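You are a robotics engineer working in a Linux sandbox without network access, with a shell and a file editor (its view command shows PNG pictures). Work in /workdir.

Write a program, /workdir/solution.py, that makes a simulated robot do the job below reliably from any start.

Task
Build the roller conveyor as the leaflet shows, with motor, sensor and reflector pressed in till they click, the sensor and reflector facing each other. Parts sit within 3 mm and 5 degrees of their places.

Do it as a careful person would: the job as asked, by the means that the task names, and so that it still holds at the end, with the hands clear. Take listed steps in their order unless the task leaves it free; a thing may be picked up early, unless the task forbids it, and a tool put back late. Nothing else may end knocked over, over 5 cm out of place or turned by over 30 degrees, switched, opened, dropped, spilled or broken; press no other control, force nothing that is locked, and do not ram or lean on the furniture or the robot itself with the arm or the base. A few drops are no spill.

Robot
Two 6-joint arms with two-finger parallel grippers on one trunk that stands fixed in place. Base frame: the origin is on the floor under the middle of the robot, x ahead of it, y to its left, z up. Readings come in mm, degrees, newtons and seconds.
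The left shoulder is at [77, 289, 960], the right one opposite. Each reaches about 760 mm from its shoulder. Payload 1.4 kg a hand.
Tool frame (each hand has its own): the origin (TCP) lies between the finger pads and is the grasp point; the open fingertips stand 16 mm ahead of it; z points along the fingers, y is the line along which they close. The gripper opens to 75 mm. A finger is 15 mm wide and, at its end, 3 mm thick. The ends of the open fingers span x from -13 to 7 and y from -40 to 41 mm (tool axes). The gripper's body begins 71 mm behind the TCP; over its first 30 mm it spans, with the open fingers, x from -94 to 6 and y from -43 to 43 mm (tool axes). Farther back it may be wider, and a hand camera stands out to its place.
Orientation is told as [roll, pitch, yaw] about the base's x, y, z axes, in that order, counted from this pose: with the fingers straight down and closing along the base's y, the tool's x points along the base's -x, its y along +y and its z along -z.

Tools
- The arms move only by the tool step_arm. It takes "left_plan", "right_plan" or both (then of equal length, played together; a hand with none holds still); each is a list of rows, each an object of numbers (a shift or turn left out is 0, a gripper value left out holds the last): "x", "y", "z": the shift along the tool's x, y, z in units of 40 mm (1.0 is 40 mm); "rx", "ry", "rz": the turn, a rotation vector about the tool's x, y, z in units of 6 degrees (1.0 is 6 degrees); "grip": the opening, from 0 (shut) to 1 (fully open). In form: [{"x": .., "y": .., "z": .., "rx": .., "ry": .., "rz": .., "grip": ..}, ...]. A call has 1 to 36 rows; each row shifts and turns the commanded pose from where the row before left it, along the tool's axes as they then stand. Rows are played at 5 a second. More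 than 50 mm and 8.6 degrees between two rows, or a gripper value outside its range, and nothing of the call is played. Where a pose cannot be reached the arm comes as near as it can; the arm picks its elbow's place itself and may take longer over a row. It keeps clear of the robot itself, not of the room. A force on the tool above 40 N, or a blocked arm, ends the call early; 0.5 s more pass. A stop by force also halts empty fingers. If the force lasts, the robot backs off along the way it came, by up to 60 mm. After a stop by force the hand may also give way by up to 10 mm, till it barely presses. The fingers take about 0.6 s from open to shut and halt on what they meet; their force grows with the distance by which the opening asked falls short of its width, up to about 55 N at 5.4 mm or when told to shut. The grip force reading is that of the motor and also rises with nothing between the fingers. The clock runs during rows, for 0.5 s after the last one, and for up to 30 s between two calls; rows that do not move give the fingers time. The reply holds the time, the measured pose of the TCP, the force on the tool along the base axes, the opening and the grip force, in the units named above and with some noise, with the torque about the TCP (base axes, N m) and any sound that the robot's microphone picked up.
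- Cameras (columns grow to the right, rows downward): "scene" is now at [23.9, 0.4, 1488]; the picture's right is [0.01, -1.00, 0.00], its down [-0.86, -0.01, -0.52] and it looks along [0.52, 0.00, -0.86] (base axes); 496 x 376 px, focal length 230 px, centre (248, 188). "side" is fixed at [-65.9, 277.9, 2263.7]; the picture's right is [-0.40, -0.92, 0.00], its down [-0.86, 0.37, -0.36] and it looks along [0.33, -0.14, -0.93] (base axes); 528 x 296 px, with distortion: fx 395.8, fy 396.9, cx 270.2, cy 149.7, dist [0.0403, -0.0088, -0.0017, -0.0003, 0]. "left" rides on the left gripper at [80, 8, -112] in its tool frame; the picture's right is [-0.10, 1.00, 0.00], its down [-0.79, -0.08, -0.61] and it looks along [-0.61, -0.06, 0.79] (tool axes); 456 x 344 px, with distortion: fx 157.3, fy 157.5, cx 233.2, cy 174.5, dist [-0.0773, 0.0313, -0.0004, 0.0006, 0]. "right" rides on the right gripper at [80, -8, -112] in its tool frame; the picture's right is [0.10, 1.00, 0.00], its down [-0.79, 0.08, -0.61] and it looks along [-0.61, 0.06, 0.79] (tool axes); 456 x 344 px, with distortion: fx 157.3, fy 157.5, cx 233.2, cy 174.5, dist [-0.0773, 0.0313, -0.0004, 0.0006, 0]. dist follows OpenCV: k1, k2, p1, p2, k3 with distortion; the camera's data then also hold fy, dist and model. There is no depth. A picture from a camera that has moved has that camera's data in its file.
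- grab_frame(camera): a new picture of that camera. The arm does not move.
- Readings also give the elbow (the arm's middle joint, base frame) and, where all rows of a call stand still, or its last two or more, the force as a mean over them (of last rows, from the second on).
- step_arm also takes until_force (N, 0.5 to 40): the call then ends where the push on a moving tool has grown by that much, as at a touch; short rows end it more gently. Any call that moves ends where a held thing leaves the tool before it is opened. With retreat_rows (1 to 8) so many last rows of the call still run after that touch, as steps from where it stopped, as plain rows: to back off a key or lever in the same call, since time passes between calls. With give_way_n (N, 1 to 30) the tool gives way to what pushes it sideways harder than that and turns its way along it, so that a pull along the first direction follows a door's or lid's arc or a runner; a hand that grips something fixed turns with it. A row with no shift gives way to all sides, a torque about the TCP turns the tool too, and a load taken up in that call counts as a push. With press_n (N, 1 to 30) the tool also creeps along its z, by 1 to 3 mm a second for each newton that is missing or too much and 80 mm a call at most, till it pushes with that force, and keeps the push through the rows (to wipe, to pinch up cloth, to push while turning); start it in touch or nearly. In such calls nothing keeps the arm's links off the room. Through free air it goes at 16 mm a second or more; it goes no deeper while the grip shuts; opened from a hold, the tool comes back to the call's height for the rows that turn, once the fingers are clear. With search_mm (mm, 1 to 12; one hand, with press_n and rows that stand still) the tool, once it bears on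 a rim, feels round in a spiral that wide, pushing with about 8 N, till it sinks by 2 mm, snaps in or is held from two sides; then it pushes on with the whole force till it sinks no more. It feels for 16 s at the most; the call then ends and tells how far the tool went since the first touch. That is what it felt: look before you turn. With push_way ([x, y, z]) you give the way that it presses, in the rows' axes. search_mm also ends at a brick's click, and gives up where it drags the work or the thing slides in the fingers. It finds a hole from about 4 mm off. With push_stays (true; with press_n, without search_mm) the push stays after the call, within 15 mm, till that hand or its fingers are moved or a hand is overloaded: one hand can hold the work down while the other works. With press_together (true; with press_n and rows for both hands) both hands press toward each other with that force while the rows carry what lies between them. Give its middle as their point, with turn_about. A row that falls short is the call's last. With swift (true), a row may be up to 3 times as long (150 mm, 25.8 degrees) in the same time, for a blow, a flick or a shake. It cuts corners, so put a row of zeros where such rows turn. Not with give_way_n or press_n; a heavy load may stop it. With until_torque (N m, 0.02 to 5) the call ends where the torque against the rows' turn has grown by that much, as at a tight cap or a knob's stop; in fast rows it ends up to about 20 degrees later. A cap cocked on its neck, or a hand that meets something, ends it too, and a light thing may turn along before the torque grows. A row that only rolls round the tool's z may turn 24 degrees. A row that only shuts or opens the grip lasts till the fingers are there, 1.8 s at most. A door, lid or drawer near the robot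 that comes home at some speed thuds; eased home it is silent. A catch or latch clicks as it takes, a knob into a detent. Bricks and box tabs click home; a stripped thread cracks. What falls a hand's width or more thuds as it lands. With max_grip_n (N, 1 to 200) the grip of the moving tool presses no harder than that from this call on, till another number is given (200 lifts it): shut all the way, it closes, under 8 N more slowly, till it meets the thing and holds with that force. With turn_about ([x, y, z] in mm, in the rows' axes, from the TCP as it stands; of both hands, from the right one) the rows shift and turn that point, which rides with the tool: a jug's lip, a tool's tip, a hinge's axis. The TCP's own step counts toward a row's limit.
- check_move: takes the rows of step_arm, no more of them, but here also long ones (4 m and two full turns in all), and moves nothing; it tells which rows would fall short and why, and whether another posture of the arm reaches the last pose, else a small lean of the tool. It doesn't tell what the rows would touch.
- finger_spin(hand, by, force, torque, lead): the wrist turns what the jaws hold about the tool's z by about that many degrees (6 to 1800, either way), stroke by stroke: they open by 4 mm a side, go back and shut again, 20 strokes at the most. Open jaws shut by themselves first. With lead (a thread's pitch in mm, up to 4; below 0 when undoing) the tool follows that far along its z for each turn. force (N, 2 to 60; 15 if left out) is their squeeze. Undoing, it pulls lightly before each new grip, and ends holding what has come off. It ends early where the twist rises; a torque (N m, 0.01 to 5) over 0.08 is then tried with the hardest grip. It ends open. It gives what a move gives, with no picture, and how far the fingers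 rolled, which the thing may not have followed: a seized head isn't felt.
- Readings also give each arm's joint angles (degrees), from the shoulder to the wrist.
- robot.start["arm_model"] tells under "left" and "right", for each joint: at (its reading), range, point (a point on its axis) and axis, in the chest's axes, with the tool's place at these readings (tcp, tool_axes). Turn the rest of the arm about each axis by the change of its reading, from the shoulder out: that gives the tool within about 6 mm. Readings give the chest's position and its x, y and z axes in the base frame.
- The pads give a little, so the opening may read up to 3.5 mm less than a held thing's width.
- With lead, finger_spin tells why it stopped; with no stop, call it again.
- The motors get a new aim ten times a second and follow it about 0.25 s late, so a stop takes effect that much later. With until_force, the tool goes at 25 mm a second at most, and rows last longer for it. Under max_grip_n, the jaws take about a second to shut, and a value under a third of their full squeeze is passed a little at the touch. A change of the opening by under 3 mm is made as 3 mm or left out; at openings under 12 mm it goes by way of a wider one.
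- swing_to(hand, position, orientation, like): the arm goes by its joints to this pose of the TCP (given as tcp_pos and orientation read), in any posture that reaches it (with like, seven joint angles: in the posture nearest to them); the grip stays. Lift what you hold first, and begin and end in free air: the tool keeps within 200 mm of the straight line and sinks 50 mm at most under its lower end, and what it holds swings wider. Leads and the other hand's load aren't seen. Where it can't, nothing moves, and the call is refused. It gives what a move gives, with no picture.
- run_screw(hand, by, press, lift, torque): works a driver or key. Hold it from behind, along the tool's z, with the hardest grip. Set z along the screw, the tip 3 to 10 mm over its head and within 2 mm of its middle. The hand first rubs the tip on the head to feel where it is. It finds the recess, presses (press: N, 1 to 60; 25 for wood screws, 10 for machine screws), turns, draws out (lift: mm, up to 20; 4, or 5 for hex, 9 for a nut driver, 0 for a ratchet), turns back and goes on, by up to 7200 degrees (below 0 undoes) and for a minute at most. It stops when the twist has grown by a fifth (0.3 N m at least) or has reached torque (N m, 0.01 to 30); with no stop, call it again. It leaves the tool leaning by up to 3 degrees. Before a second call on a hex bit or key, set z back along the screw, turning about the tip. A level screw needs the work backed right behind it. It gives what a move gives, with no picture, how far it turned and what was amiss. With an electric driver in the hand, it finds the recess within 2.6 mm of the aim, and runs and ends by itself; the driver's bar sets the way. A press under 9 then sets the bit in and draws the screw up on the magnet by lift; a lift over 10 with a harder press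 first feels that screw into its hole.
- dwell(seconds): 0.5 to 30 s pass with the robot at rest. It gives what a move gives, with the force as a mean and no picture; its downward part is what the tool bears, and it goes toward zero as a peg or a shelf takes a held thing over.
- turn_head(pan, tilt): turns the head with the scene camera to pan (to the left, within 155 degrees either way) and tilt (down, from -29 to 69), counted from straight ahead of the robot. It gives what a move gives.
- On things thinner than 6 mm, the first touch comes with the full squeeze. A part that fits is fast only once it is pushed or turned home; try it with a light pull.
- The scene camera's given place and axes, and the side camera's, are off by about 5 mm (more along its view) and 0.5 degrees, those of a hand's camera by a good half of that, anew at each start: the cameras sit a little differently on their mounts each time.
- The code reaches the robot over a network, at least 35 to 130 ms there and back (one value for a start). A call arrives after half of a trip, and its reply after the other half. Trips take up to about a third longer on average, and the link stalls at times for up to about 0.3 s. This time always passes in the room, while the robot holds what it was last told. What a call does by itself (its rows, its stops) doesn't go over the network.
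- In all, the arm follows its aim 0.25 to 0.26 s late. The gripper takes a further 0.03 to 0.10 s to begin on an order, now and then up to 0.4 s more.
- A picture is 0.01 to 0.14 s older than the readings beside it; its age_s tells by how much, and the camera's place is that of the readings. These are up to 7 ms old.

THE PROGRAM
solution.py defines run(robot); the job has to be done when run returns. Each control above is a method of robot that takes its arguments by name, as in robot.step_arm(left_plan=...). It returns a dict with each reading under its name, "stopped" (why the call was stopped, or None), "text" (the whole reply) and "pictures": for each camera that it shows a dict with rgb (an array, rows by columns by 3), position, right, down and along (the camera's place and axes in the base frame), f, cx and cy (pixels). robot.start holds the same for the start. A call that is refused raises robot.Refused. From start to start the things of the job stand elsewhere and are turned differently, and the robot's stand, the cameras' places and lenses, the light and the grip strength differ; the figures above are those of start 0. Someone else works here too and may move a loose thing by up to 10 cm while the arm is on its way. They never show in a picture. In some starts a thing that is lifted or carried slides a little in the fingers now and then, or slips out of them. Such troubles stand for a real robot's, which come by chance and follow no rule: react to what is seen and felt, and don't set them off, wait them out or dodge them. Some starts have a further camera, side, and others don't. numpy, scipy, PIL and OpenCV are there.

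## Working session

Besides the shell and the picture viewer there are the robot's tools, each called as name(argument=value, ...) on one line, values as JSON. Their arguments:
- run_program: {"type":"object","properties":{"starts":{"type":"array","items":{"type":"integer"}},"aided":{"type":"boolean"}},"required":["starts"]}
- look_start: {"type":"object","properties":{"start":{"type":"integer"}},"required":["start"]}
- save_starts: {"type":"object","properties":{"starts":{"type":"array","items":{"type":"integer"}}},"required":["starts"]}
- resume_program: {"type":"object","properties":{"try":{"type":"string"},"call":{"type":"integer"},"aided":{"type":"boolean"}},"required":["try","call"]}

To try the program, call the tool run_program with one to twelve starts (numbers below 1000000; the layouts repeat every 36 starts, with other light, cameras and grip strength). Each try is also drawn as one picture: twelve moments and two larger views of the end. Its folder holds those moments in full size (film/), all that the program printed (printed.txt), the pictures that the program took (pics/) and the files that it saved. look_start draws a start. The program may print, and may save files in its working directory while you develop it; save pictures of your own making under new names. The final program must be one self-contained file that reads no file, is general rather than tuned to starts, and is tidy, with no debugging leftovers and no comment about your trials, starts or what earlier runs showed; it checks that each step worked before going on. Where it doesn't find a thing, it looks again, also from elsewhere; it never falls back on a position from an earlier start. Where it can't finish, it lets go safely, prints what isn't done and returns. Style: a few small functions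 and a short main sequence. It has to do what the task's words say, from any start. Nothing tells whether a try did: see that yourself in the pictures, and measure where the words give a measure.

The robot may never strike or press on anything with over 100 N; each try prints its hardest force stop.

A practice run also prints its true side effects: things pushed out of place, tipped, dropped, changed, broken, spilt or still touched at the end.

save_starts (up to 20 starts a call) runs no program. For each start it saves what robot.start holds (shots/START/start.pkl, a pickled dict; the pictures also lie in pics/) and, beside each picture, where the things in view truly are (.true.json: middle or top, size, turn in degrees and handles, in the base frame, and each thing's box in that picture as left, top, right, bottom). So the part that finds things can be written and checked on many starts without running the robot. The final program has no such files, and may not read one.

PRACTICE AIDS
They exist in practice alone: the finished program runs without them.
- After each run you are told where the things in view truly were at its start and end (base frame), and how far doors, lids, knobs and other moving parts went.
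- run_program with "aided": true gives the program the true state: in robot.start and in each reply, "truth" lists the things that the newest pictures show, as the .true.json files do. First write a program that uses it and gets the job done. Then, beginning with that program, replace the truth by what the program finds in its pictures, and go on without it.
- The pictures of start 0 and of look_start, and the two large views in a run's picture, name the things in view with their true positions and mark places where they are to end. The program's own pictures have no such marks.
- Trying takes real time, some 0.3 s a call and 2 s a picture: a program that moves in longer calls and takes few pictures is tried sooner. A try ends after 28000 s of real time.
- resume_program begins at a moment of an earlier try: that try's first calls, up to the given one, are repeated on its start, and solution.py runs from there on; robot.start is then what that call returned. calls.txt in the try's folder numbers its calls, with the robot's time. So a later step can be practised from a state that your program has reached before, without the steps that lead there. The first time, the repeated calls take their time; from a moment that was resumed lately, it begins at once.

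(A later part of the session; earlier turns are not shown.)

```bash
cd /workdir; cat solution.py; wc -l src/p*.py dev/final.py; ls runs 2>/dev/null | tail -5; ls
```

```text
import sys; sys.path.insert(0,'/workdir/dev')
def run(robot):
    from harness import job
    job(robot,resume='/workdir/runs/030_start7/step10.pkl',upto=11,troubles=5)
    69 src/p1_base.py
   174 src/p2_arm.py
   277 src/p3_shapes.py
   211 src/p4_plan.py
   142 src/p5_vision.py
   292 src/p6_hand.py
   245 src/p7_find.py
   204 src/p8_cell.py
   588 src/p9_work.py
  2158 dev/final.py
  4360 total
030_start33
030_start34
030_start35
030_start7
031_start7
dev
pics
runs
shots
solution.py
src
start0
view
```

```bash
cd /workdir; cat src/p9_work.py | head -330
```

```text
# ---------------------------------------------------------------- handling the parts

Step = namedtuple('Step', 'kind seat entries tilt')      # entries: the heights over its seat at which a part may catch
STEPS = ([Step(MOTOR, flat(-80, 0, 0, 90), [4.6], 9)]
         + [Step(FRAME, flat(0, 46, 0, 0), [34, 12.6], 0), Step(FRAME, flat(0, -46, 0, 180), [12.6], 0)]
         + [Step(ROLLER if x > -80 else DRIVE_ROLLER, flat(x, 0, 45, 90), [24.3, 15], 8) for x in SLOTS]
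         + [Step(RAIL, flat(0, y, 58.1, 0), [11.5], 0) for y in (46, -46)]
         + [Step(STOP, flat(106, 0, 26.3, 90), [32, 17], 8),
            Step(SENSOR, flat(40, -88, 0, 90), [12.2], 7), Step(REFLECTOR, flat(40, 88, 0, -90), [12.2], 7)])
HOVER = 50                               # the height over its seat at which a part is clear of all
CLICKING = MOTOR, *POSTS
ATTEMPTS = 4
AWKWARD = 24                             # a grasp that costs more is worth some preparation


def seats_of(cell, step):
    """The poses in which a part is at home. Those that rest on the frames follow the frames' play."""
    seat = cell.bed.pose @ step.seat
    plays = [untwist(inv(seat) @ t.pose @ inv(cell.bed.pose @ t.seat) @ seat) for t in cell.assembly
             if t.kind is FRAME and step.seat[2, 3] > 0 and abs(t.seat[1, 3] - step.seat[1, 3]) < 50]
    if plays:
        seat = seat @ twist(np.mean(plays, 0) * [1, 1, 0, 0, 0, 1])
    rolls = LEANS if step.kind in ROLLERS else [0]
    return np.array([seat @ turn('z', 180 * half) @ turn('x', roll) for half in {0, step.kind.half_turn} for roll in rolls])


def plan_for(cell, part, step):
    return Plan(cell, part, seats_of(cell, step), step.entries[0] + 8)


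def hover_over(arm, tool, least, opening, things):
    """Travel to the lowest pose over this one that leaves room all round."""
    poses = np.array([arm.over(tool, height) for height in np.linspace(least, 160, 5)])
    room = arm.room(arm.joints_for(poses), opening, things)
    arm.travel(poses[np.minimum(room, 12).argmax()], things, None if arm.load else opening)


def lower(arm, tool, height, bend=None):
    """Move straight to a height over a tool pose."""
    arm.glide([arm.over(tool, h) for h in np.linspace(arm.pose[2, 3] - tool[2, 3], height, 4)[1:]], bend)


def side_places(cell, part, wanted):
    """Places on the table for a part that is in the way, and how much each would still be in the way of these parts."""
    places = free_places(part, cell.besides(part), cell.rim)
    apart = np.min([norm(places[:, :3, 3] - t.middle, axis=1) for t in wanted] + [np.full(len(places), 240)], 0)
    return places, (240 - apart) / 5


def make_room(cell, plan, take):
    """If a part is awkward to get at, see whether a neighbour had better be moved first. Return a part and its grasp."""
    options = [(take.cost, plan.part, take)]
    for other in cell.besides(plan.part, *cell.assembly):
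        if take.cost > AWKWARD and other.kind in STOCK and other.kind.grips is not None and norm(other.middle - plan.part.middle) < 250:
            eased = plan.take(other).cost + 4 + 8 * (other.kind in POSTS)
            if eased < take.cost:
                places, cost = side_places(cell, other, [plan.part])
                after = put_costs(cell.arms, other.kind, places, cell.besides(other)) + cost[:, None, None]
                removal = best_take(cell.arms, other, after.min(0, initial=np.inf), cell.besides(other))
                options.append((eased + removal.cost / 2, other, removal))
    note('room', [o[0] for o in options], [o[1].kind.name for o in options])  #dbg
    return min(options, key=lambda option: option[0])[1:]


def choose(cell, step):
    """Take a close look at the handiest part for a step, and plan what to grasp and how."""
    parts = cell.loose(step.kind)
    seated = plan_for(cell, parts[0], step).seated
    takes = [best_take(cell.arms, t, np.minimum(seated, REGRASP + 3), cell.besides(t)) for t in parts]
    part, take = min(zip(parts, takes), key=lambda pair: pair[1].cost)
    cell.look_at(take.arm, part.spots(), 170 + part.kind.shape.radius / 2, (0, 35, -35)[cell.mishaps % 3], part)
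    if cell.unsettled():
        cell.complete()
    if part not in cell.things:
        raise Trouble(f'the {part.kind.name} is not where it was')
    plan = plan_for(cell, part, step)
    part, take = make_room(cell, plan, plan.take())
    note('take', part.kind.name, take.cost, take.arm.side, take.grasp, take.opening)  #dbg
    if take.tool is None:
        raise Trouble(f'no way to grasp the {part.kind.name}')
    return part, take


def close_in(cell, arm, part, take):
    """Bring the open fingers round a part, looking as the hand comes down."""
    expected, planned = part.pose, inv(part.pose) @ take.tool
    hover_over(arm, take.tool, 65, take.opening, cell.things)
    views = [cell.look(arm)]
    cell.refresh(views[0], part)
    if not part.sure or norm(apply(part.pose, part.kind.shape.corners) - apply(expected, part.kind.shape.corners), axis=1).max() > 22:
        raise Trouble(f'the {part.kind.name} is not where it was')
    for height in (30, 0):
        tool = part.pose @ planned
        lower(arm, tool, height)
        if gap(arm.pose, arm.over(tool, height))[0] > 22:
            raise Trouble(f'something is in the way to the {part.kind.name}')
        arm.settle(arm.over(tool, height), 2.2)
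        views.append(cell.look(arm))
        for some in (views[-1:], views):
            found = fit(some, [part], shift(*part.middle), (3, 3, 2, 0.5, 0.5, 3), COARSE[2:], cell.besides(part), wary=len(some) > 1)
            note('close', height, found.quality, found.size, untwist(shift(*-part.middle) @ found.motion @ shift(*part.middle)), view=(views[-1], [part]) if len(some) == 1 else None)  #dbg
            if found.quality < 0.3:
                raise Trouble(f'the {part.kind.name} is not where it was')
        part.pose = found.motion @ part.pose
    if orient(views[-1], part, cell.besides(part)):
        raise Trouble(f'the {part.kind.name} lies another way round')
    tool = part.pose @ planned
    arm.settle(tool, 2)
    return tool


def pick(cell, part, take):
    """Grasp a part, lift it, and see how it sits in the fingers."""
    arm, kind = cell.use(take.arm), part.kind
    part.failed.append(take.grasp)
    tool = close_in(cell, arm, part, take)
    for attempt in range(3):
        slack = untwist(inv(arm.pose) @ tool) * [1, 0, 1, 0, 1, 0]
        arm.grip(0)
        note('gripped', arm.width, kind.widths[take.grasp], arm.miss(tool, tool[:3, 3]))  #dbg
        if -5 < arm.width - kind.widths[take.grasp] < 2:
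            break
        arm.grip(take.opening)
        if attempt or norm(untwist(inv(tool) @ part.pose @ kind.grips[take.grasp])[3:]) < 0.1:
            arm.dip(-3, tool[:3, 3])
    else:
        raise Trouble(f'the {kind.name} is not in the fingers as it should be')
    arm.grasp = part.failed.pop()
    cell.things.remove(part)
    arm.load, arm.hold = part, twist(slack) @ inv(kind.grips[take.grasp])
    arm.rise(45)
    sight_load(arm, [cell.look(arm)], cell.things, 1.5)
    return arm


def refit(views, part, starts, frame, leeway, others):
    """Fit a part from several poses, the likeliest first. Leave it in the best, and return that fit's quality."""
    options = []
    for part.pose in starts:
        found = fit(views, [part], frame, leeway, COARSE[1:] + FINE[-1:], others, wary=True)
        part.pose = found.motion @ part.pose
        support = np.mean([colour_support(view, part, others) for view in views])
        options.append((found.quality + support - 0.09 * bool(options), found.quality, part.pose))
    _, quality, part.pose = max(options, key=lambda option: option[0])
    part.option = int(np.argmax([o[0] for o in options]))  #dbg
    return quality


def sight_load(arm, views, others, sideways, tool=None):
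    """Measure how the part sits between the pads, where it may have slid down or swung round."""
    tool, part = arm.pose if tool is None else tool, arm.load
    frame = tool @ shift(z=PAD) @ turn('y', np.degrees(np.arctan2(-tool[2, 0], -tool[2, 2])))
    local, radius = inv(frame) @ tool @ arm.hold, part.kind.shape.radius
    slides = [*shift(z=np.arange(0, min(np.ptp(apply(local, part.kind.shape.corners)[:, 2]) / 2.5, 25), 4)),
              *turn('y', np.array([-450, 450]) / radius), *[shift(x) for x in (-10, 10, -20, 20) if abs(x) < radius / 5]]
    quality = refit(views, part, frame @ slides @ local, frame, (sideways, 0.7, 3, 0.7, 3, 0.7), others)
    note('load', quality, part.option, untwist(inv(frame) @ part.pose @ inv(local)), arm.width, view=(views[0], [part]))  #dbg
    if quality < 0.25:
        raise Trouble(f'the {part.kind.name} does not show in the fingers')
    arm.hold = inv(tool) @ part.pose


def release(arm):
    arm.relax()
    arm.grip(opened(arm.width + 1.5, 4))
    arm.rise(50)


def let_go(cell, arm):
    cell.things.append(arm.load)
    arm.load = None
    release(arm)


def set_down(cell, arm, place):
    """Lower the held part onto the table till it touches, and let go."""
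    hover_over(arm, place @ inv(arm.hold), 35, arm.width, cell.things)
    sight_load(arm, [cell.look(arm)], cell.things, 0.3)
    tool = place @ inv(arm.hold)
    lower(arm, tool, 6)
    arm.settle(shift(z=5) @ tool, 2, (40, 40, 50))
    for depth in (2, 6, 10):
        lower(arm, tool, -depth, 0)
        note('down', depth, arm.miss(tool, tool[:3, 3]))  #dbg
        if arm.pose[2, 3] > tool[2, 3] - depth + 3:
            break
    arm.load.pose = rested(arm.load.kind, place, [])
    let_go(cell, arm)


def put_aside(cell, arm, wanted=()):
    """Set the held part down where it is not in the way of the wanted ones."""
    places, cost = side_places(cell, arm.load, wanted)
    cost += effort(arm, shift(z=3) @ places @ inv(arm.hold), opened(arm.width, 4), cell.things, 0)
    if not np.isfinite(cost).any():
        raise Trouble(f'no way to put the {arm.load.kind.name} down')
    set_down(cell, cell.use(arm), places[cost.argmin()])


def hand_over(cell, arm, plan):
    """Pass the held part to the other hand, which comes at it along its fingers."""
    part, other = arm.load, arm.partner
    pose, grasp = plan.meeting(arm)
    arm.travel(pose @ inv(arm.hold), cell.things)
    part.pose, grip = arm.held, part.kind.grips[grasp]
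    other.travel(part.pose @ grip @ shift(z=-60), cell.things + [part], 50)
    for back in (25, 0):
        view = cell.look(other)
        quality = refit([view], part, [part.pose, *part.pose @ turn('x', [-10, 10])], part.pose @ grip, (6, 6, 6, 3, 3, 3), cell.things)
        note('offered', quality, untwist(inv(arm.held) @ part.pose), view=(view, [part]))  #dbg
        if quality < 0.25:
            raise Trouble(f'the {part.kind.name} does not show in the fingers')
        other.glide([part.pose @ grip @ shift(z=-back)])
        other.settle(part.pose @ grip @ shift(z=-back), 2.5)
    other.grip(0)
    note('taken', other.width)  #dbg
    if abs(other.width - part.kind.widths[grasp]) > 3:
        giver, other, opening = other, arm, 50
    else:
        giver, opening = arm, opened(arm.width, 12)
        other.load, other.grasp, other.hold, arm.load = part, grasp, inv(grip), None
    giver.grip(opening)
    giver.glide(giver.pose @ shift(z=-np.array([20, 40, 60])))
    sight_load(cell.use(other), [cell.look(other)], cell.things, 4)


def watch(cell, arm, seat, slant):
    """Bring the other arm's camera to see the held part over its seat from the side. Return the arms that see it."""
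    tools = shift(z=np.array([30, 10, 80])) @ seat @ inv(arm.hold)
    postures = [arm.joints, *np.where(np.isnan(arm.chain.solve(tools)), arm.joints, arm.chain.solve(tools))]
    part = Thing(arm.load.kind, tools[0] @ arm.hold)
    sight, things = part.middle - (tools[0] @ arm.mount)[:3, 3], [*cell.things, Thing(part.kind, arm.held)]
    for margin in (40, 20):
        pose, cost = viewpoint(arm.partner, part.spots(24), 215, things + [arm.body(postures, margin)],
                               cell.things + [arm.body(postures[1:2])], slant=slant, across=sight / norm(sight))
        eye = part.middle - (pose @ arm.partner.mount)[:3, 3]  #dbg
        note('watch', cost, norm(eye), np.degrees(np.arccos(eye @ sight / norm(eye) / norm(sight))))  #dbg
        with contextlib.suppress(Trouble):
            if np.isfinite(cost):
                arm.partner.travel(pose, things, 75)
                return [arm, arm.partner]
    return [arm]


def sight_assembly(cell, arm, part):
    """A view that is set right by the assembly in it, and the motion from the arm's world to the true one."""
    view, assembly = cell.look(arm), cell.assembly
    found = fit([view], assembly, shift(*part.middle), (4, 4, 4, 1, 1, 1), COARSE[1:], [part, *cell.besides(part, *assembly)])
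    note('view', found.quality, found.size, untwist(shift(*-part.middle) @ found.motion @ shift(*part.middle)))  #dbg
    if found.quality < 0.4:
        raise Trouble('the bed is not where it was')
    view.pose = inv(found.motion) @ view.pose
    return view, inv(found.motion)


def measure_play(cell, views, part):
    """Find how the frames stand and lean within the play of their pins."""
    for frame in [t for t in cell.assembly if t.kind is FRAME]:
        frame.pose = seat = cell.bed.pose @ frame.seat
        frame.pose = fit(views, [frame], seat, (1, 1, 0.1, 1, 0.1, 0.5), FINE, [part, *cell.besides(part, frame)]).motion @ seat


class Fitting:
    """Puts the part that an arm holds into one of a step's seats."""

    def __init__(self, cell, arm, step, index):
        self.cell, self.arm, self.step, self.index = cell, arm, step, index
        self.part, self.seat, self.arms = arm.load, seats_of(cell, step)[index], [arm]
        self.attempt, arm.clicked = 0, False

    def locate(self):
        """Measure where the seat lies for this arm."""
        self.part.pose = self.arm.held
        view, motion = sight_assembly(self.cell, self.arm, self.part)
        self.seat = inv(motion) @ seats_of(self.cell, self.step)[self.index]
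        note('bed', self.offset(), view=(view, [Thing(self.part.kind, motion @ self.arm.held)] + self.cell.assembly))  #dbg
        return view, motion

    def views(self):
        view, motion = self.locate()
        return [view] + [sight_assembly(self.cell, other, self.part)[0] for other in self.arms[1:]], motion

    def sight(self):
        """Measure the seat, and with both cameras the part in the fingers."""
        views, motion = self.views()
        measure_play(self.cell, views, self.part)
        sight_load(self.arm, views, self.cell.things, 3 if len(views) > 1 else 0.3, motion @ self.arm.pose)
        self.seat = inv(motion) @ seats_of(self.cell, self.step)[self.index]
        note('both', self.offset(), view=(views[-1], [self.part] + self.cell.assembly))  #dbg

    def offset(self):  #dbg
        return untwist(inv(self.seat) @ self.arm.held)  #dbg
  #dbg
    def heights(self):
        """How far the part's corners are above their places."""
        corners = self.part.kind.shape.corners
        return apply(self.arm.held, corners)[:, 2] - apply(self.seat, corners)[:, 2]

    def dip(self, offset, entry, room):
        """Hold the part at an offset with some room over an entry, so that the shoulder alone swings it in, and do that."""
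        arm, length = self.arm, self.part.kind.shape.corners[:, 0].max()
        for round_ in range(8):
            goal = shift(z=entry) @ self.seat @ offset
            joints, point = arm.joints_for(goal @ inv(arm.hold)), goal[:3, 3]
            way = arm.chain.levers(joints, point)[1, :3]
            over = arm.chain.pose(joints + SHOULDER * np.degrees(room / way[2]))
            if gap(arm.pose, over)[0] > 10:
                lower(arm, over, 0)
            elif not arm.nudge(over, point, 0.7 + 0.1 * round_, np.maximum(np.array([0.25, 0.25, 0.6]) * length, 15), way):
                break
            (self.sight if self.attempt % 2 and round_ == 0 else self.locate)()
        note('aimed', arm.miss(over, point), way / way[2], round_)  #dbg
        arm.dip(self.heights().mean() - entry + 6, point)
        note('dipped', entry, self.offset())  #dbg

    def passed(self, entry):
        return self.heights().max() < entry - 2.5

    def easiest(self, offsets, entry, gains=0):
        """Which of some offsets over an entry suits the arm best; on later tries, the next best."""
        tools = shift(z=entry) @ self.seat @ offsets @ inv(self.arm.hold)
        cost = effort(self.arm, tools, self.arm.width, self.cell.things, 0) - gains
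        note('easiest', cost)  #dbg
        return np.argsort(cost)[self.part.tries % max(1, (cost < cost.min() + 12).sum())]

    def lean_in(self, entry):
        """Dip one end of the part between the frames, slide it up to the frame at that end, and level it."""
        arm, roll, ends = self.arm, inv(flat(*self.seat[:3, 3], yaw_of(self.seat))) @ self.seat, np.array([[1], [-1]])
```

```bash
cd /workdir; cat src/p9_work.py | tail -n +331; cat dev/harness.py
```

```text
        offsets = inv(roll) @ shift(ends * [-4, 3.3, 2]) @ turn('y', ends * [1, 1, 0] * self.step.tilt) @ roll
        start, *onward = offsets[self.easiest(offsets[:, 0], entry)]
        self.dip(start, entry + 6, 8)
        for offset, height in zip(onward, (entry - 1, entry - 8)):
            arm.glide([shift(z=height) @ self.seat @ offset @ inv(arm.hold)], 0)
            note('leant', self.offset())  #dbg
        if not self.passed(entry - 1):
            arm.dip(5, self.seat[:3, 3])

    def drop_in(self):
        """Lower the part into its seat, on later tries a little aside."""
        arm, entries, turns = self.arm, self.step.entries, self.part.tries
        aside = np.array([np.cos(2.4 * turns), np.sin(2.4 * turns)]) * 0.7 * np.sqrt(turns // 2)
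        for above, entry in zip([99] + entries, entries):
            if self.step.tilt and entry == entries[0]:
                self.lean_in(entry)
                self.locate()
                along = (inv(self.seat) @ arm.held)[0, 3]
                aside[0] = along - np.clip(along, -1, 1)
            elif not self.passed(entry):
                self.dip(shift(*aside), entry, min(above - entry - 4, 8))
                self.locate()
            if not self.passed(entry):
                arm.rub(4)
                self.locate()
                note('rubbed', entry, self.offset())  #dbg
            if not self.passed(entry):
                return False
        for _ in range(2):
            arm.push(arm.pressing((0, 0, -3)))
        self.centre()
        felt = self.heights()
        self.sight()
        heights = np.maximum(felt, self.heights())
        note('seated', felt.mean(), felt.max(), self.heights().mean(), self.heights().max())  #dbg
        return heights.mean() < 0.4 * entries[-1] and heights.max() < 0.6 * entries[-1]

    def centre(self):
        """Shift the seated part to the middle of its play. A frame that leans under it is stood up that way."""
        arm, home = self.arm, self.cell.bed.pose @ self.step.seat
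        for round_ in range(4):
            views, motion = self.views()
            self.part.pose = home @ shift(*(inv(home) @ motion @ arm.held)[:2, 3])
            found = fit(views, [self.part], home, (3, 1, 0.5, 0.1, 0.3, 0.5), FINE, self.cell.things)
            off = (inv(home) @ found.motion @ self.part.pose)[:2, 3]
            note('centre', (inv(home) @ self.part.pose)[:2, 3], off, found.quality)  #dbg
            off *= np.abs(off) > (1.2, 2.2)
            if round_ == 3 or not off.any():
                return
            arm.relax()
            arm.nudge(shift(*[0, 0, 0.5] - home[:3, :2] @ off) @ arm.pose, home[:3, 3], 0, (30, 30, 30))

    def slide_in(self):
        """Set the part's foot down with a corner in its socket, slide it into that corner, and stand it up."""
        arm, entry, corners = self.arm, self.step.entries[0], np.array([45, 135, 225, 315])
        offsets = turn('z', corners) @ shift(-6.5 if self.part.kind is MOTOR else -4) @ turn('y', self.step.tilt) @ turn('z', -corners)
        ways = (self.seat @ turn('z', corners))[:, :3, 0]
        best = self.easiest(offsets, entry, ways @ (self.seat[:3, 3] - arm.chain.base) / 125)
        self.dip(offsets[best], entry, 8)
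        self.slide(ways[best])
        if norm(self.aside()) > 7:
            return False
        upright = untwist(inv(arm.held) @ shift(*arm.held[:3, 3] - self.seat[:3, 3]) @ self.seat)
        arm.glide([arm.held @ twist(share * upright) @ inv(arm.hold) for share in (0.33, 0.67, 1)],
                  arm.pressing(ways[best] - [0, 0, 3]))
        note('upright', self.offset())  #dbg
        arm.push(arm.pressing((0, 0, -4)))
        self.locate()
        if self.heights().mean() > 0.6 * entry:
            arm.rub(4)
            self.locate()
        note('sunk', self.heights().min(), self.heights().max())  #dbg
        return self.heights().mean() < 2.5 + 0.3 * entry + self.attempt / 2 and norm(self.aside()) < 7

    def aside(self):
        return (self.arm.held - self.seat)[:3, 3] * [1, 1, 0]

    def slide(self, way):
        """Slide the tilted part on the rim, towards the corner that lies this way, till it sinks."""
        arm, height = self.arm, self.heights().mean()
        for force in (1, 2, 3):
            heading = (3 * way - self.aside()) / norm(3 * way - self.aside())
            arm.glide([shift(*heading * mm) @ arm.pose for mm in (2, 4, 6)], arm.pressing(force * heading - [0, 0, 2.5]))
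            note('slid', force, self.offset())  #dbg
            if self.aside() @ way > (-1.5 if self.heights().mean() < height - 2 else 1.5):
                return

    def press(self, point, *forces):
        """Press down with a point that rides with the tool, ever harder, till there is a click."""
        self.arms = [self.cell.use(self.arm)]
        for force in forces:
            with contextlib.suppress(Trouble):
                if not self.arm.clicked:
                    self.arm.push(self.arm.bend(np.array([0, 0, -force]), point))
                    note('press', force, self.offset())  #dbg

    def poke(self):
        """Press on the top of the part, which has been let go, with the shut fingers."""
        arm, tips = self.arm, np.array([1, 0, 16.0])
        top = (self.seat @ shift(z=self.part.kind.shape.corners[:, 2].max()))[:3, 3]
        tool = shift(*top - (arm.pose @ shift(*tips))[:3, 3]) @ arm.pose
        arm.grip(0)
        lower(arm, tool, 9)
        arm.settle(shift(z=8) @ tool, 1.5)
        arm.dip(9, top)
        self.press(tips, 15, 21, 27)
        arm.relax()
        arm.rise(45)

    def insert(self):
        """Get the part in. Where it stays on a rim, lift it, look anew and try again."""
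        arm = self.arm
        hover_over(arm, self.seat @ inv(arm.hold), HOVER, arm.width, self.cell.things)
        for self.attempt in range(ATTEMPTS):
            self.arms = watch(self.cell, arm, self.seat, (50, 20, 70)[self.attempt % 3])
            self.sight()
            if self.slide_in() if self.part.kind in CLICKING else self.drop_in():
                return
            self.part.tries += 1
            arm.relax()
            arm.rise(HOVER - self.heights().mean())
        raise Trouble(f'the {self.part.kind.name} does not go in')

    def check(self):
        """Measure the part that has been let go against the bed, and count it as fitted if it is at home."""
        cell, part, lift = self.cell, self.part, self.step.entries[-1]
        part.pose = seat = seats_of(cell, self.step)[0]
        part.seat, views = inv(cell.bed.pose) @ seat, []
        for arm in self.arms:
            with contextlib.suppress(Trouble):
                views.append(sight_assembly(cell, arm, part)[0])
        slope = np.degrees(lift / part.kind.shape.corners[:, 0].max()) / 2
        starts = [seat, *shift(z=lift / 2) @ seat @ turn('y', [-slope, slope])]
        quality = refit(views, part, starts, seat, (2, 2, 2, 2, 2, 2), cell.besides(part)) if views else 1
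        part.fitted = self.arm.clicked if part.kind in CLICKING else quality > 0.3 and distance(part.kind, part.pose, seat) < 7
        note('check', part.fitted, quality, getattr(part, 'option', 0), untwist(inv(seat) @ part.pose), view=(views[-1], [part] + cell.assembly) if views else None)  #dbg
        if part.fitted:
            part.pose = seat


def deliver(cell, arm, step):
    """Take the held part to its seat, or to a place on the table from which a better grasp leads there."""
    part, plan = arm.load, plan_for(cell, arm.load, step)
    tool, opening = inv(arm.hold), opened(arm.width, 4)
    direct = plan.seating(arm, tool, opening, 0) + 5 * part.failed.count(arm.grasp)
    cell.use(arm)
    if direct.min() > REGRASP:
        places, onward, _ = plan.detours
        indirect = onward + effort(arm, shift(z=3) @ places @ tool, opening, cell.things, 0)
        note('detour', direct.min(), indirect.min(initial=999))  #dbg
        if (indirect < direct.min()).any():
            part.failed.append(arm.grasp)
            return set_down(cell, arm, places[indirect.argmin()])
    if np.isinf(direct.min()) and part.kind.falls:
        return hand_over(cell, arm, plan)
    if np.isinf(direct.min()):
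        raise Trouble(f'no way to put the {part.kind.name} down')
    fitting = Fitting(cell, arm, step, direct.argmin())
    part.failed.append(arm.grasp)
    fitting.insert()
    if part.kind in CLICKING:
        fitting.press(arm.hold[:3, 3], 12, 18)
    let_go(cell, arm)
    if part.kind in CLICKING and not arm.clicked:
        fitting.poke()
    fitting.check()


def draw_nearer(cell, step):
    """If a seat lies at the end of the arms' reach, drag the bed a little nearer by one of its sockets."""
    bed, ways = cell.bed, shift(*np.r_[[(0, 0)], circle(0, 0, 28, 12)].T)
    tools = ways[:, None, None] @ seats_of(cell, step)[:, None] @ step.kind.grips
    cost = np.min([np.minimum(strain(arm.chain, arm.chain.solve(tools)) + step.kind.costs, 40)
                   + norm(tools[..., :3, 3] - arm.chain.base, axis=-1) / 200 for arm in cell.arms], (0, 2, 3))
    cost[1:][clearance(moved(ways[1:] @ bed.pose, BED.balls), cell.besides(*cell.assembly), 0) < 15] = np.inf
    if cost[0] < 7 or cost.argmin() == 0:
        return
    way = ways[cost.argmin(), :3, 3]
    crosswise = 20 * (1 + (bed.pose @ BED.grips)[:, :3, 2] @ way / norm(way))      # the wrist bends under such a pull
    take = best_take(cell.arms, bed, (crosswise, crosswise), cell.besides(bed))
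    note('draw', cost, take.cost, way)  #dbg
    if take.tool is not None:
        arm = cell.use(take.arm)
        hover_over(arm, take.tool, 40, take.opening, cell.things)
        tool = inv(sight_assembly(cell, arm, bed)[1]) @ take.tool
        lower(arm, tool, 0)
        arm.settle(tool, 2)
        arm.grip(0)
        for force in range(0, 22, 3):
            if abs(arm.width - BED.widths[0]) < 4 and (arm.pose - tool)[:3, 3] @ way < 0.8 * way @ way:
                arm.glide([shift(*way) @ tool], arm.bend(force * (0.8 * way / norm(way) + [0, 0, 0.6]), np.zeros(3)))
                note('drawn', force, arm.width, (arm.pose - tool)[:3, 3])  #dbg
        release(arm)
        cell.follow_bed()


def recover(cell):
    """After a mishap: get the hands up, keep in them only what is really there, and see where the bed is."""
    for arm in cell.arms:
        if arm.load:
            arm.load.pose = arm.held
        if arm.pose[2, 3] < TABLE + 130:
            arm.bias, arm.lost = np.zeros(6), True
            arm.relax()
            if not arm.load and arm.width < 70:
                arm.grip(opened(arm.width, 5))
            arm.rise(60)
        if arm.load:
            arm.grip(0)
        if arm.load and arm.width < 1.5:
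            cell.lose(arm.load)
            arm.load = None
    cell.follow_bed()


def install(cell, step):
    goal, shaken = len(cell.assembly) + 1, False
    for _ in range(12):
        try:
            if shaken:
                recover(cell)
            shaken, arm = False, next((arm for arm in cell.arms if arm.load), None)
            if not arm:
                cell.complete()
                draw_nearer(cell, step)
                arm = pick(cell, *choose(cell, step))
            deliver(cell, arm, step) if arm.load.kind is step.kind else put_aside(cell, arm, cell.loose(step.kind))
        except Trouble as trouble:
            print('trying again:', trouble)
            note('TROUBLE', trouble)  #dbg
            cell.mishaps, shaken = cell.mishaps + 1, True
        if len(cell.assembly) == goal:
            return
    raise Trouble(f'the {step.kind.name} is not in its place')


def put_away(cell):
    """Set down whatever is still in a hand, and park the arms."""
    for arm in [arm for arm in cell.arms if arm.load] * 3:
        with contextlib.suppress(Trouble):
            recover(cell)
            if arm.load:
                put_aside(cell, arm)
    for arm in cell.arms * 2:
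        with contextlib.suppress(Trouble):
            cell.use(arm)


def run(robot):
    cell = Cell(robot)
    try:
        get_to_know(cell)
        for step in STEPS:
            install(cell, step)
        print('the conveyor is built')
    except Trouble as trouble:
        print('not finished:', trouble)
    put_away(cell)
import os; os.environ['OMP_NUM_THREADS']=os.environ['OPENBLAS_NUM_THREADS']='1'
START=int(os.getcwd().split('start')[-1].split('_')[0]) if 'start' in os.getcwd() else -1
import pickle,time,core,traceback,copyreg
from aid import *
from draw import draw
from PIL import Image
KN={k.name:k for k in vars(core).values() if isinstance(k,Kind)}
def kind_named(n): return KN[n]
copyreg.pickle(Kind,lambda k:(kind_named,(k.name,)))
class Rec:
    def __init__(s,r,n=0): s.r=r; s.start=r.start; s.Refused=r.Refused; s.n=n; s.t=0; s.truth=[]; s.pic=None
    def __reduce__(s): return (str,('robot',))
    def __getattr__(s,k):
        def f(**a):
            r=getattr(s.r,k)(**a); s.n+=1; s.t=r.get('time_s',s.t)
            if k=='grab_frame': s.truth=r.get('truth') or []
            x=r['text']
            odd=[l for l in x.splitlines() if l.strip() and not l.startswith(('left_','right_','chest','head pan','time','left joints','right joints','stops so far'))]
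            if odd and k!='grab_frame': core.note('EVENT',k,odd)
            return r
        return f
def fmt(a):
    if isinstance(a,np.ndarray):
        if a.shape==(6,): a=np.r_[a[:3],np.degrees(a[3:])]
        return '['+' '.join(f'{v:.1f}' for v in a.ravel())+']'
    if isinstance(a,(float,np.floating)): return f'{a:.2f}'
    if isinstance(a,list): return '['+' '.join(map(fmt,a))+']'
    return str(a)
def setup(robot,n=0):
    R=Rec(robot,n); f=open('notes.txt','w'); os.makedirs('ov',exist_ok=True); os.makedirs('dump',exist_ok=True)
    def note(*a,truth=None,view=None,dump=None,seek=None):
        if seek:
            V=[copy.copy(v) for v in seek[0]]
            for v in V: v.light=v.tones=None
            pickle.dump((V,*seek[1:],truth,R.truth),open(f'dump/{R.n:04d}_seek.pkl','wb'))
            a=a+(next((str((t['centre'],t['yaw'],t.get('tilt'))) for t in sorted(R.truth,key=lambda t:norm(np.array(t['centre'])-(truth.middle if truth else seek[2]))) if KINDS.get(t['name']) is seek[1]),'-'),truth.pose[2,:3] if truth else '')
        s=' '.join(map(fmt,a))
        if truth is not None:
            C=[t for t in things_of(R.truth) if t.kind is truth.kind]
            if C: s+=' off '+fmt(min((truth.middle-t.middle for t in C),key=norm))
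        if view is not None and a[0] in('bed','both','check'):
            T=things_of(R.truth); part=view[1][0]; bed=next(t for t in view[1] if t.kind is BED)
            tb=[t for t in T if t.kind is BED]; tp=[t for t in T if t.kind is part.kind]
            if tb and tp:
                tp=min(tp,key=lambda t:norm(t.middle-part.middle)); t=apply(inv(tb[0].pose),tp.middle[None])[0]
                s+=' true '+fmt(t)+' err '+fmt(apply(inv(bed.pose),part.middle[None])[0]-t)
        if view is not None:
            try: Image.fromarray(draw(view[0],view[1],s=2,crop=False)[::-1,::-1]).save(f'ov/{R.n:04d}_{a[0]}.jpg',quality=88)
            except Exception as e: s+=f' (draw {e})'
            v=copy.copy(view[0]); v.light=v.tones=None
            pickle.dump((v,view[1],dump,R.truth),open(f'dump/{R.n:04d}_{a[0]}.pkl','wb'))
        print(R.n,f'{R.t:.0f}s',s,file=f,flush=True)
    g=open('trace.txt','w')
    def trace(a,part,r):
        z=lambda v:' '.join(f'{x:.2f}' for x in v)
        print(R.n,a.side[0],len(part)-1,'q',z(a.q),'lag',z(a.aim-a.q),'bias',z(a.bias),'F',r[a.side+'_force'],'w',a.width,file=g,flush=True)
        if r['stopped'] or 'out of reach' in r['text']: print(part.round(1),file=g,flush=True)
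    core.note=note; core.trace=trace; core.print=lambda *a:None; return R
def measure(cell,R):
    cell.overview(); T=things_of(R.truth); beds=[t for t in T if t.kind is BED]; out=[]
    if not beds: return
    for st in STEPS:
        seat=Thing(st.kind,beds[0].pose@st.seat); C=[(t,r) for t,r in zip(T,R.truth) if t.kind is st.kind]
        if not C: out.append(st.kind.name[-6:]+' ?'); continue
        t,r=min(C,key=lambda c:norm(c[0].middle-seat.middle)); d=(t.middle-seat.middle)@beds[0].pose[:3,:3]
        m=180 if st.kind.half_turn else 360; y=(yaw_of(t.pose)-yaw_of(seat.pose)+m/2)%m-m/2
        out.append(f'{st.kind.name[-6:]} {d[0]:.1f},{d[1]:.1f},{d[2]:.1f} y{y:.0f} t{r.get("tilt")}')
    core.note('END',' | '.join(out))
def force_drops(R,steps,spread=50):
    rng=np.random.default_rng(START); insert=core.Fitting.insert; left=list(steps)
    def dropping(f):
        i=next(i for i,s in enumerate(STEPS) if s is f.step)
        if i not in left: return insert(f)
        left.remove(i); arm=f.arm
        for _ in range(50):
            P=shift(*rng.uniform(-spread,spread,2),rng.uniform(55,110))@f.seat@turn('z',rng.uniform(-30,30))
            if effort(arm,(P@inv(arm.hold))[None],75,f.cell.things,10)[0]<15 and clearance(moved(P,f.part.kind.balls),f.cell.things)>15: break
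        arm.travel(P@inv(arm.hold),f.cell.things); arm.grip(75); core.note('DROP',f.part.kind.name,(inv(f.seat)@P)[:3,3]); raise Trouble('forced drop')
    core.Fitting.insert=dropping
def job(robot,resume=None,upto=13,troubles=4,skip=(),drops=()):
    if resume:
        cell,first,n=pickle.load(open(resume,'rb')); R=setup(robot,n); cell.robot=R
        for a in cell.arms: a.robot=R
    else: R=setup(robot); cell=Cell(R); first=-1
    if drops: force_drops(R,drops)
    rec=core.recover; count=[0]
    def recover(c):
        count[0]+=1
        if count[0]>troubles: raise SystemError('too many troubles')
        rec(c)
    core.recover=recover
    try:
        for i in range(first,upto):
            if i<0: get_to_know(cell); continue
            if i in skip: continue
            pickle.dump((cell,i,R.n),open(f'step{i}.pkl','wb')); core.note('STEP',i,STEPS[i].kind.name)
            count[0]=0; install(cell,STEPS[i])
        print('built',round(time.process_time()))
    except (Trouble,SystemError) as t: print('not finished:',i,t); return
    measure(cell,R)
```

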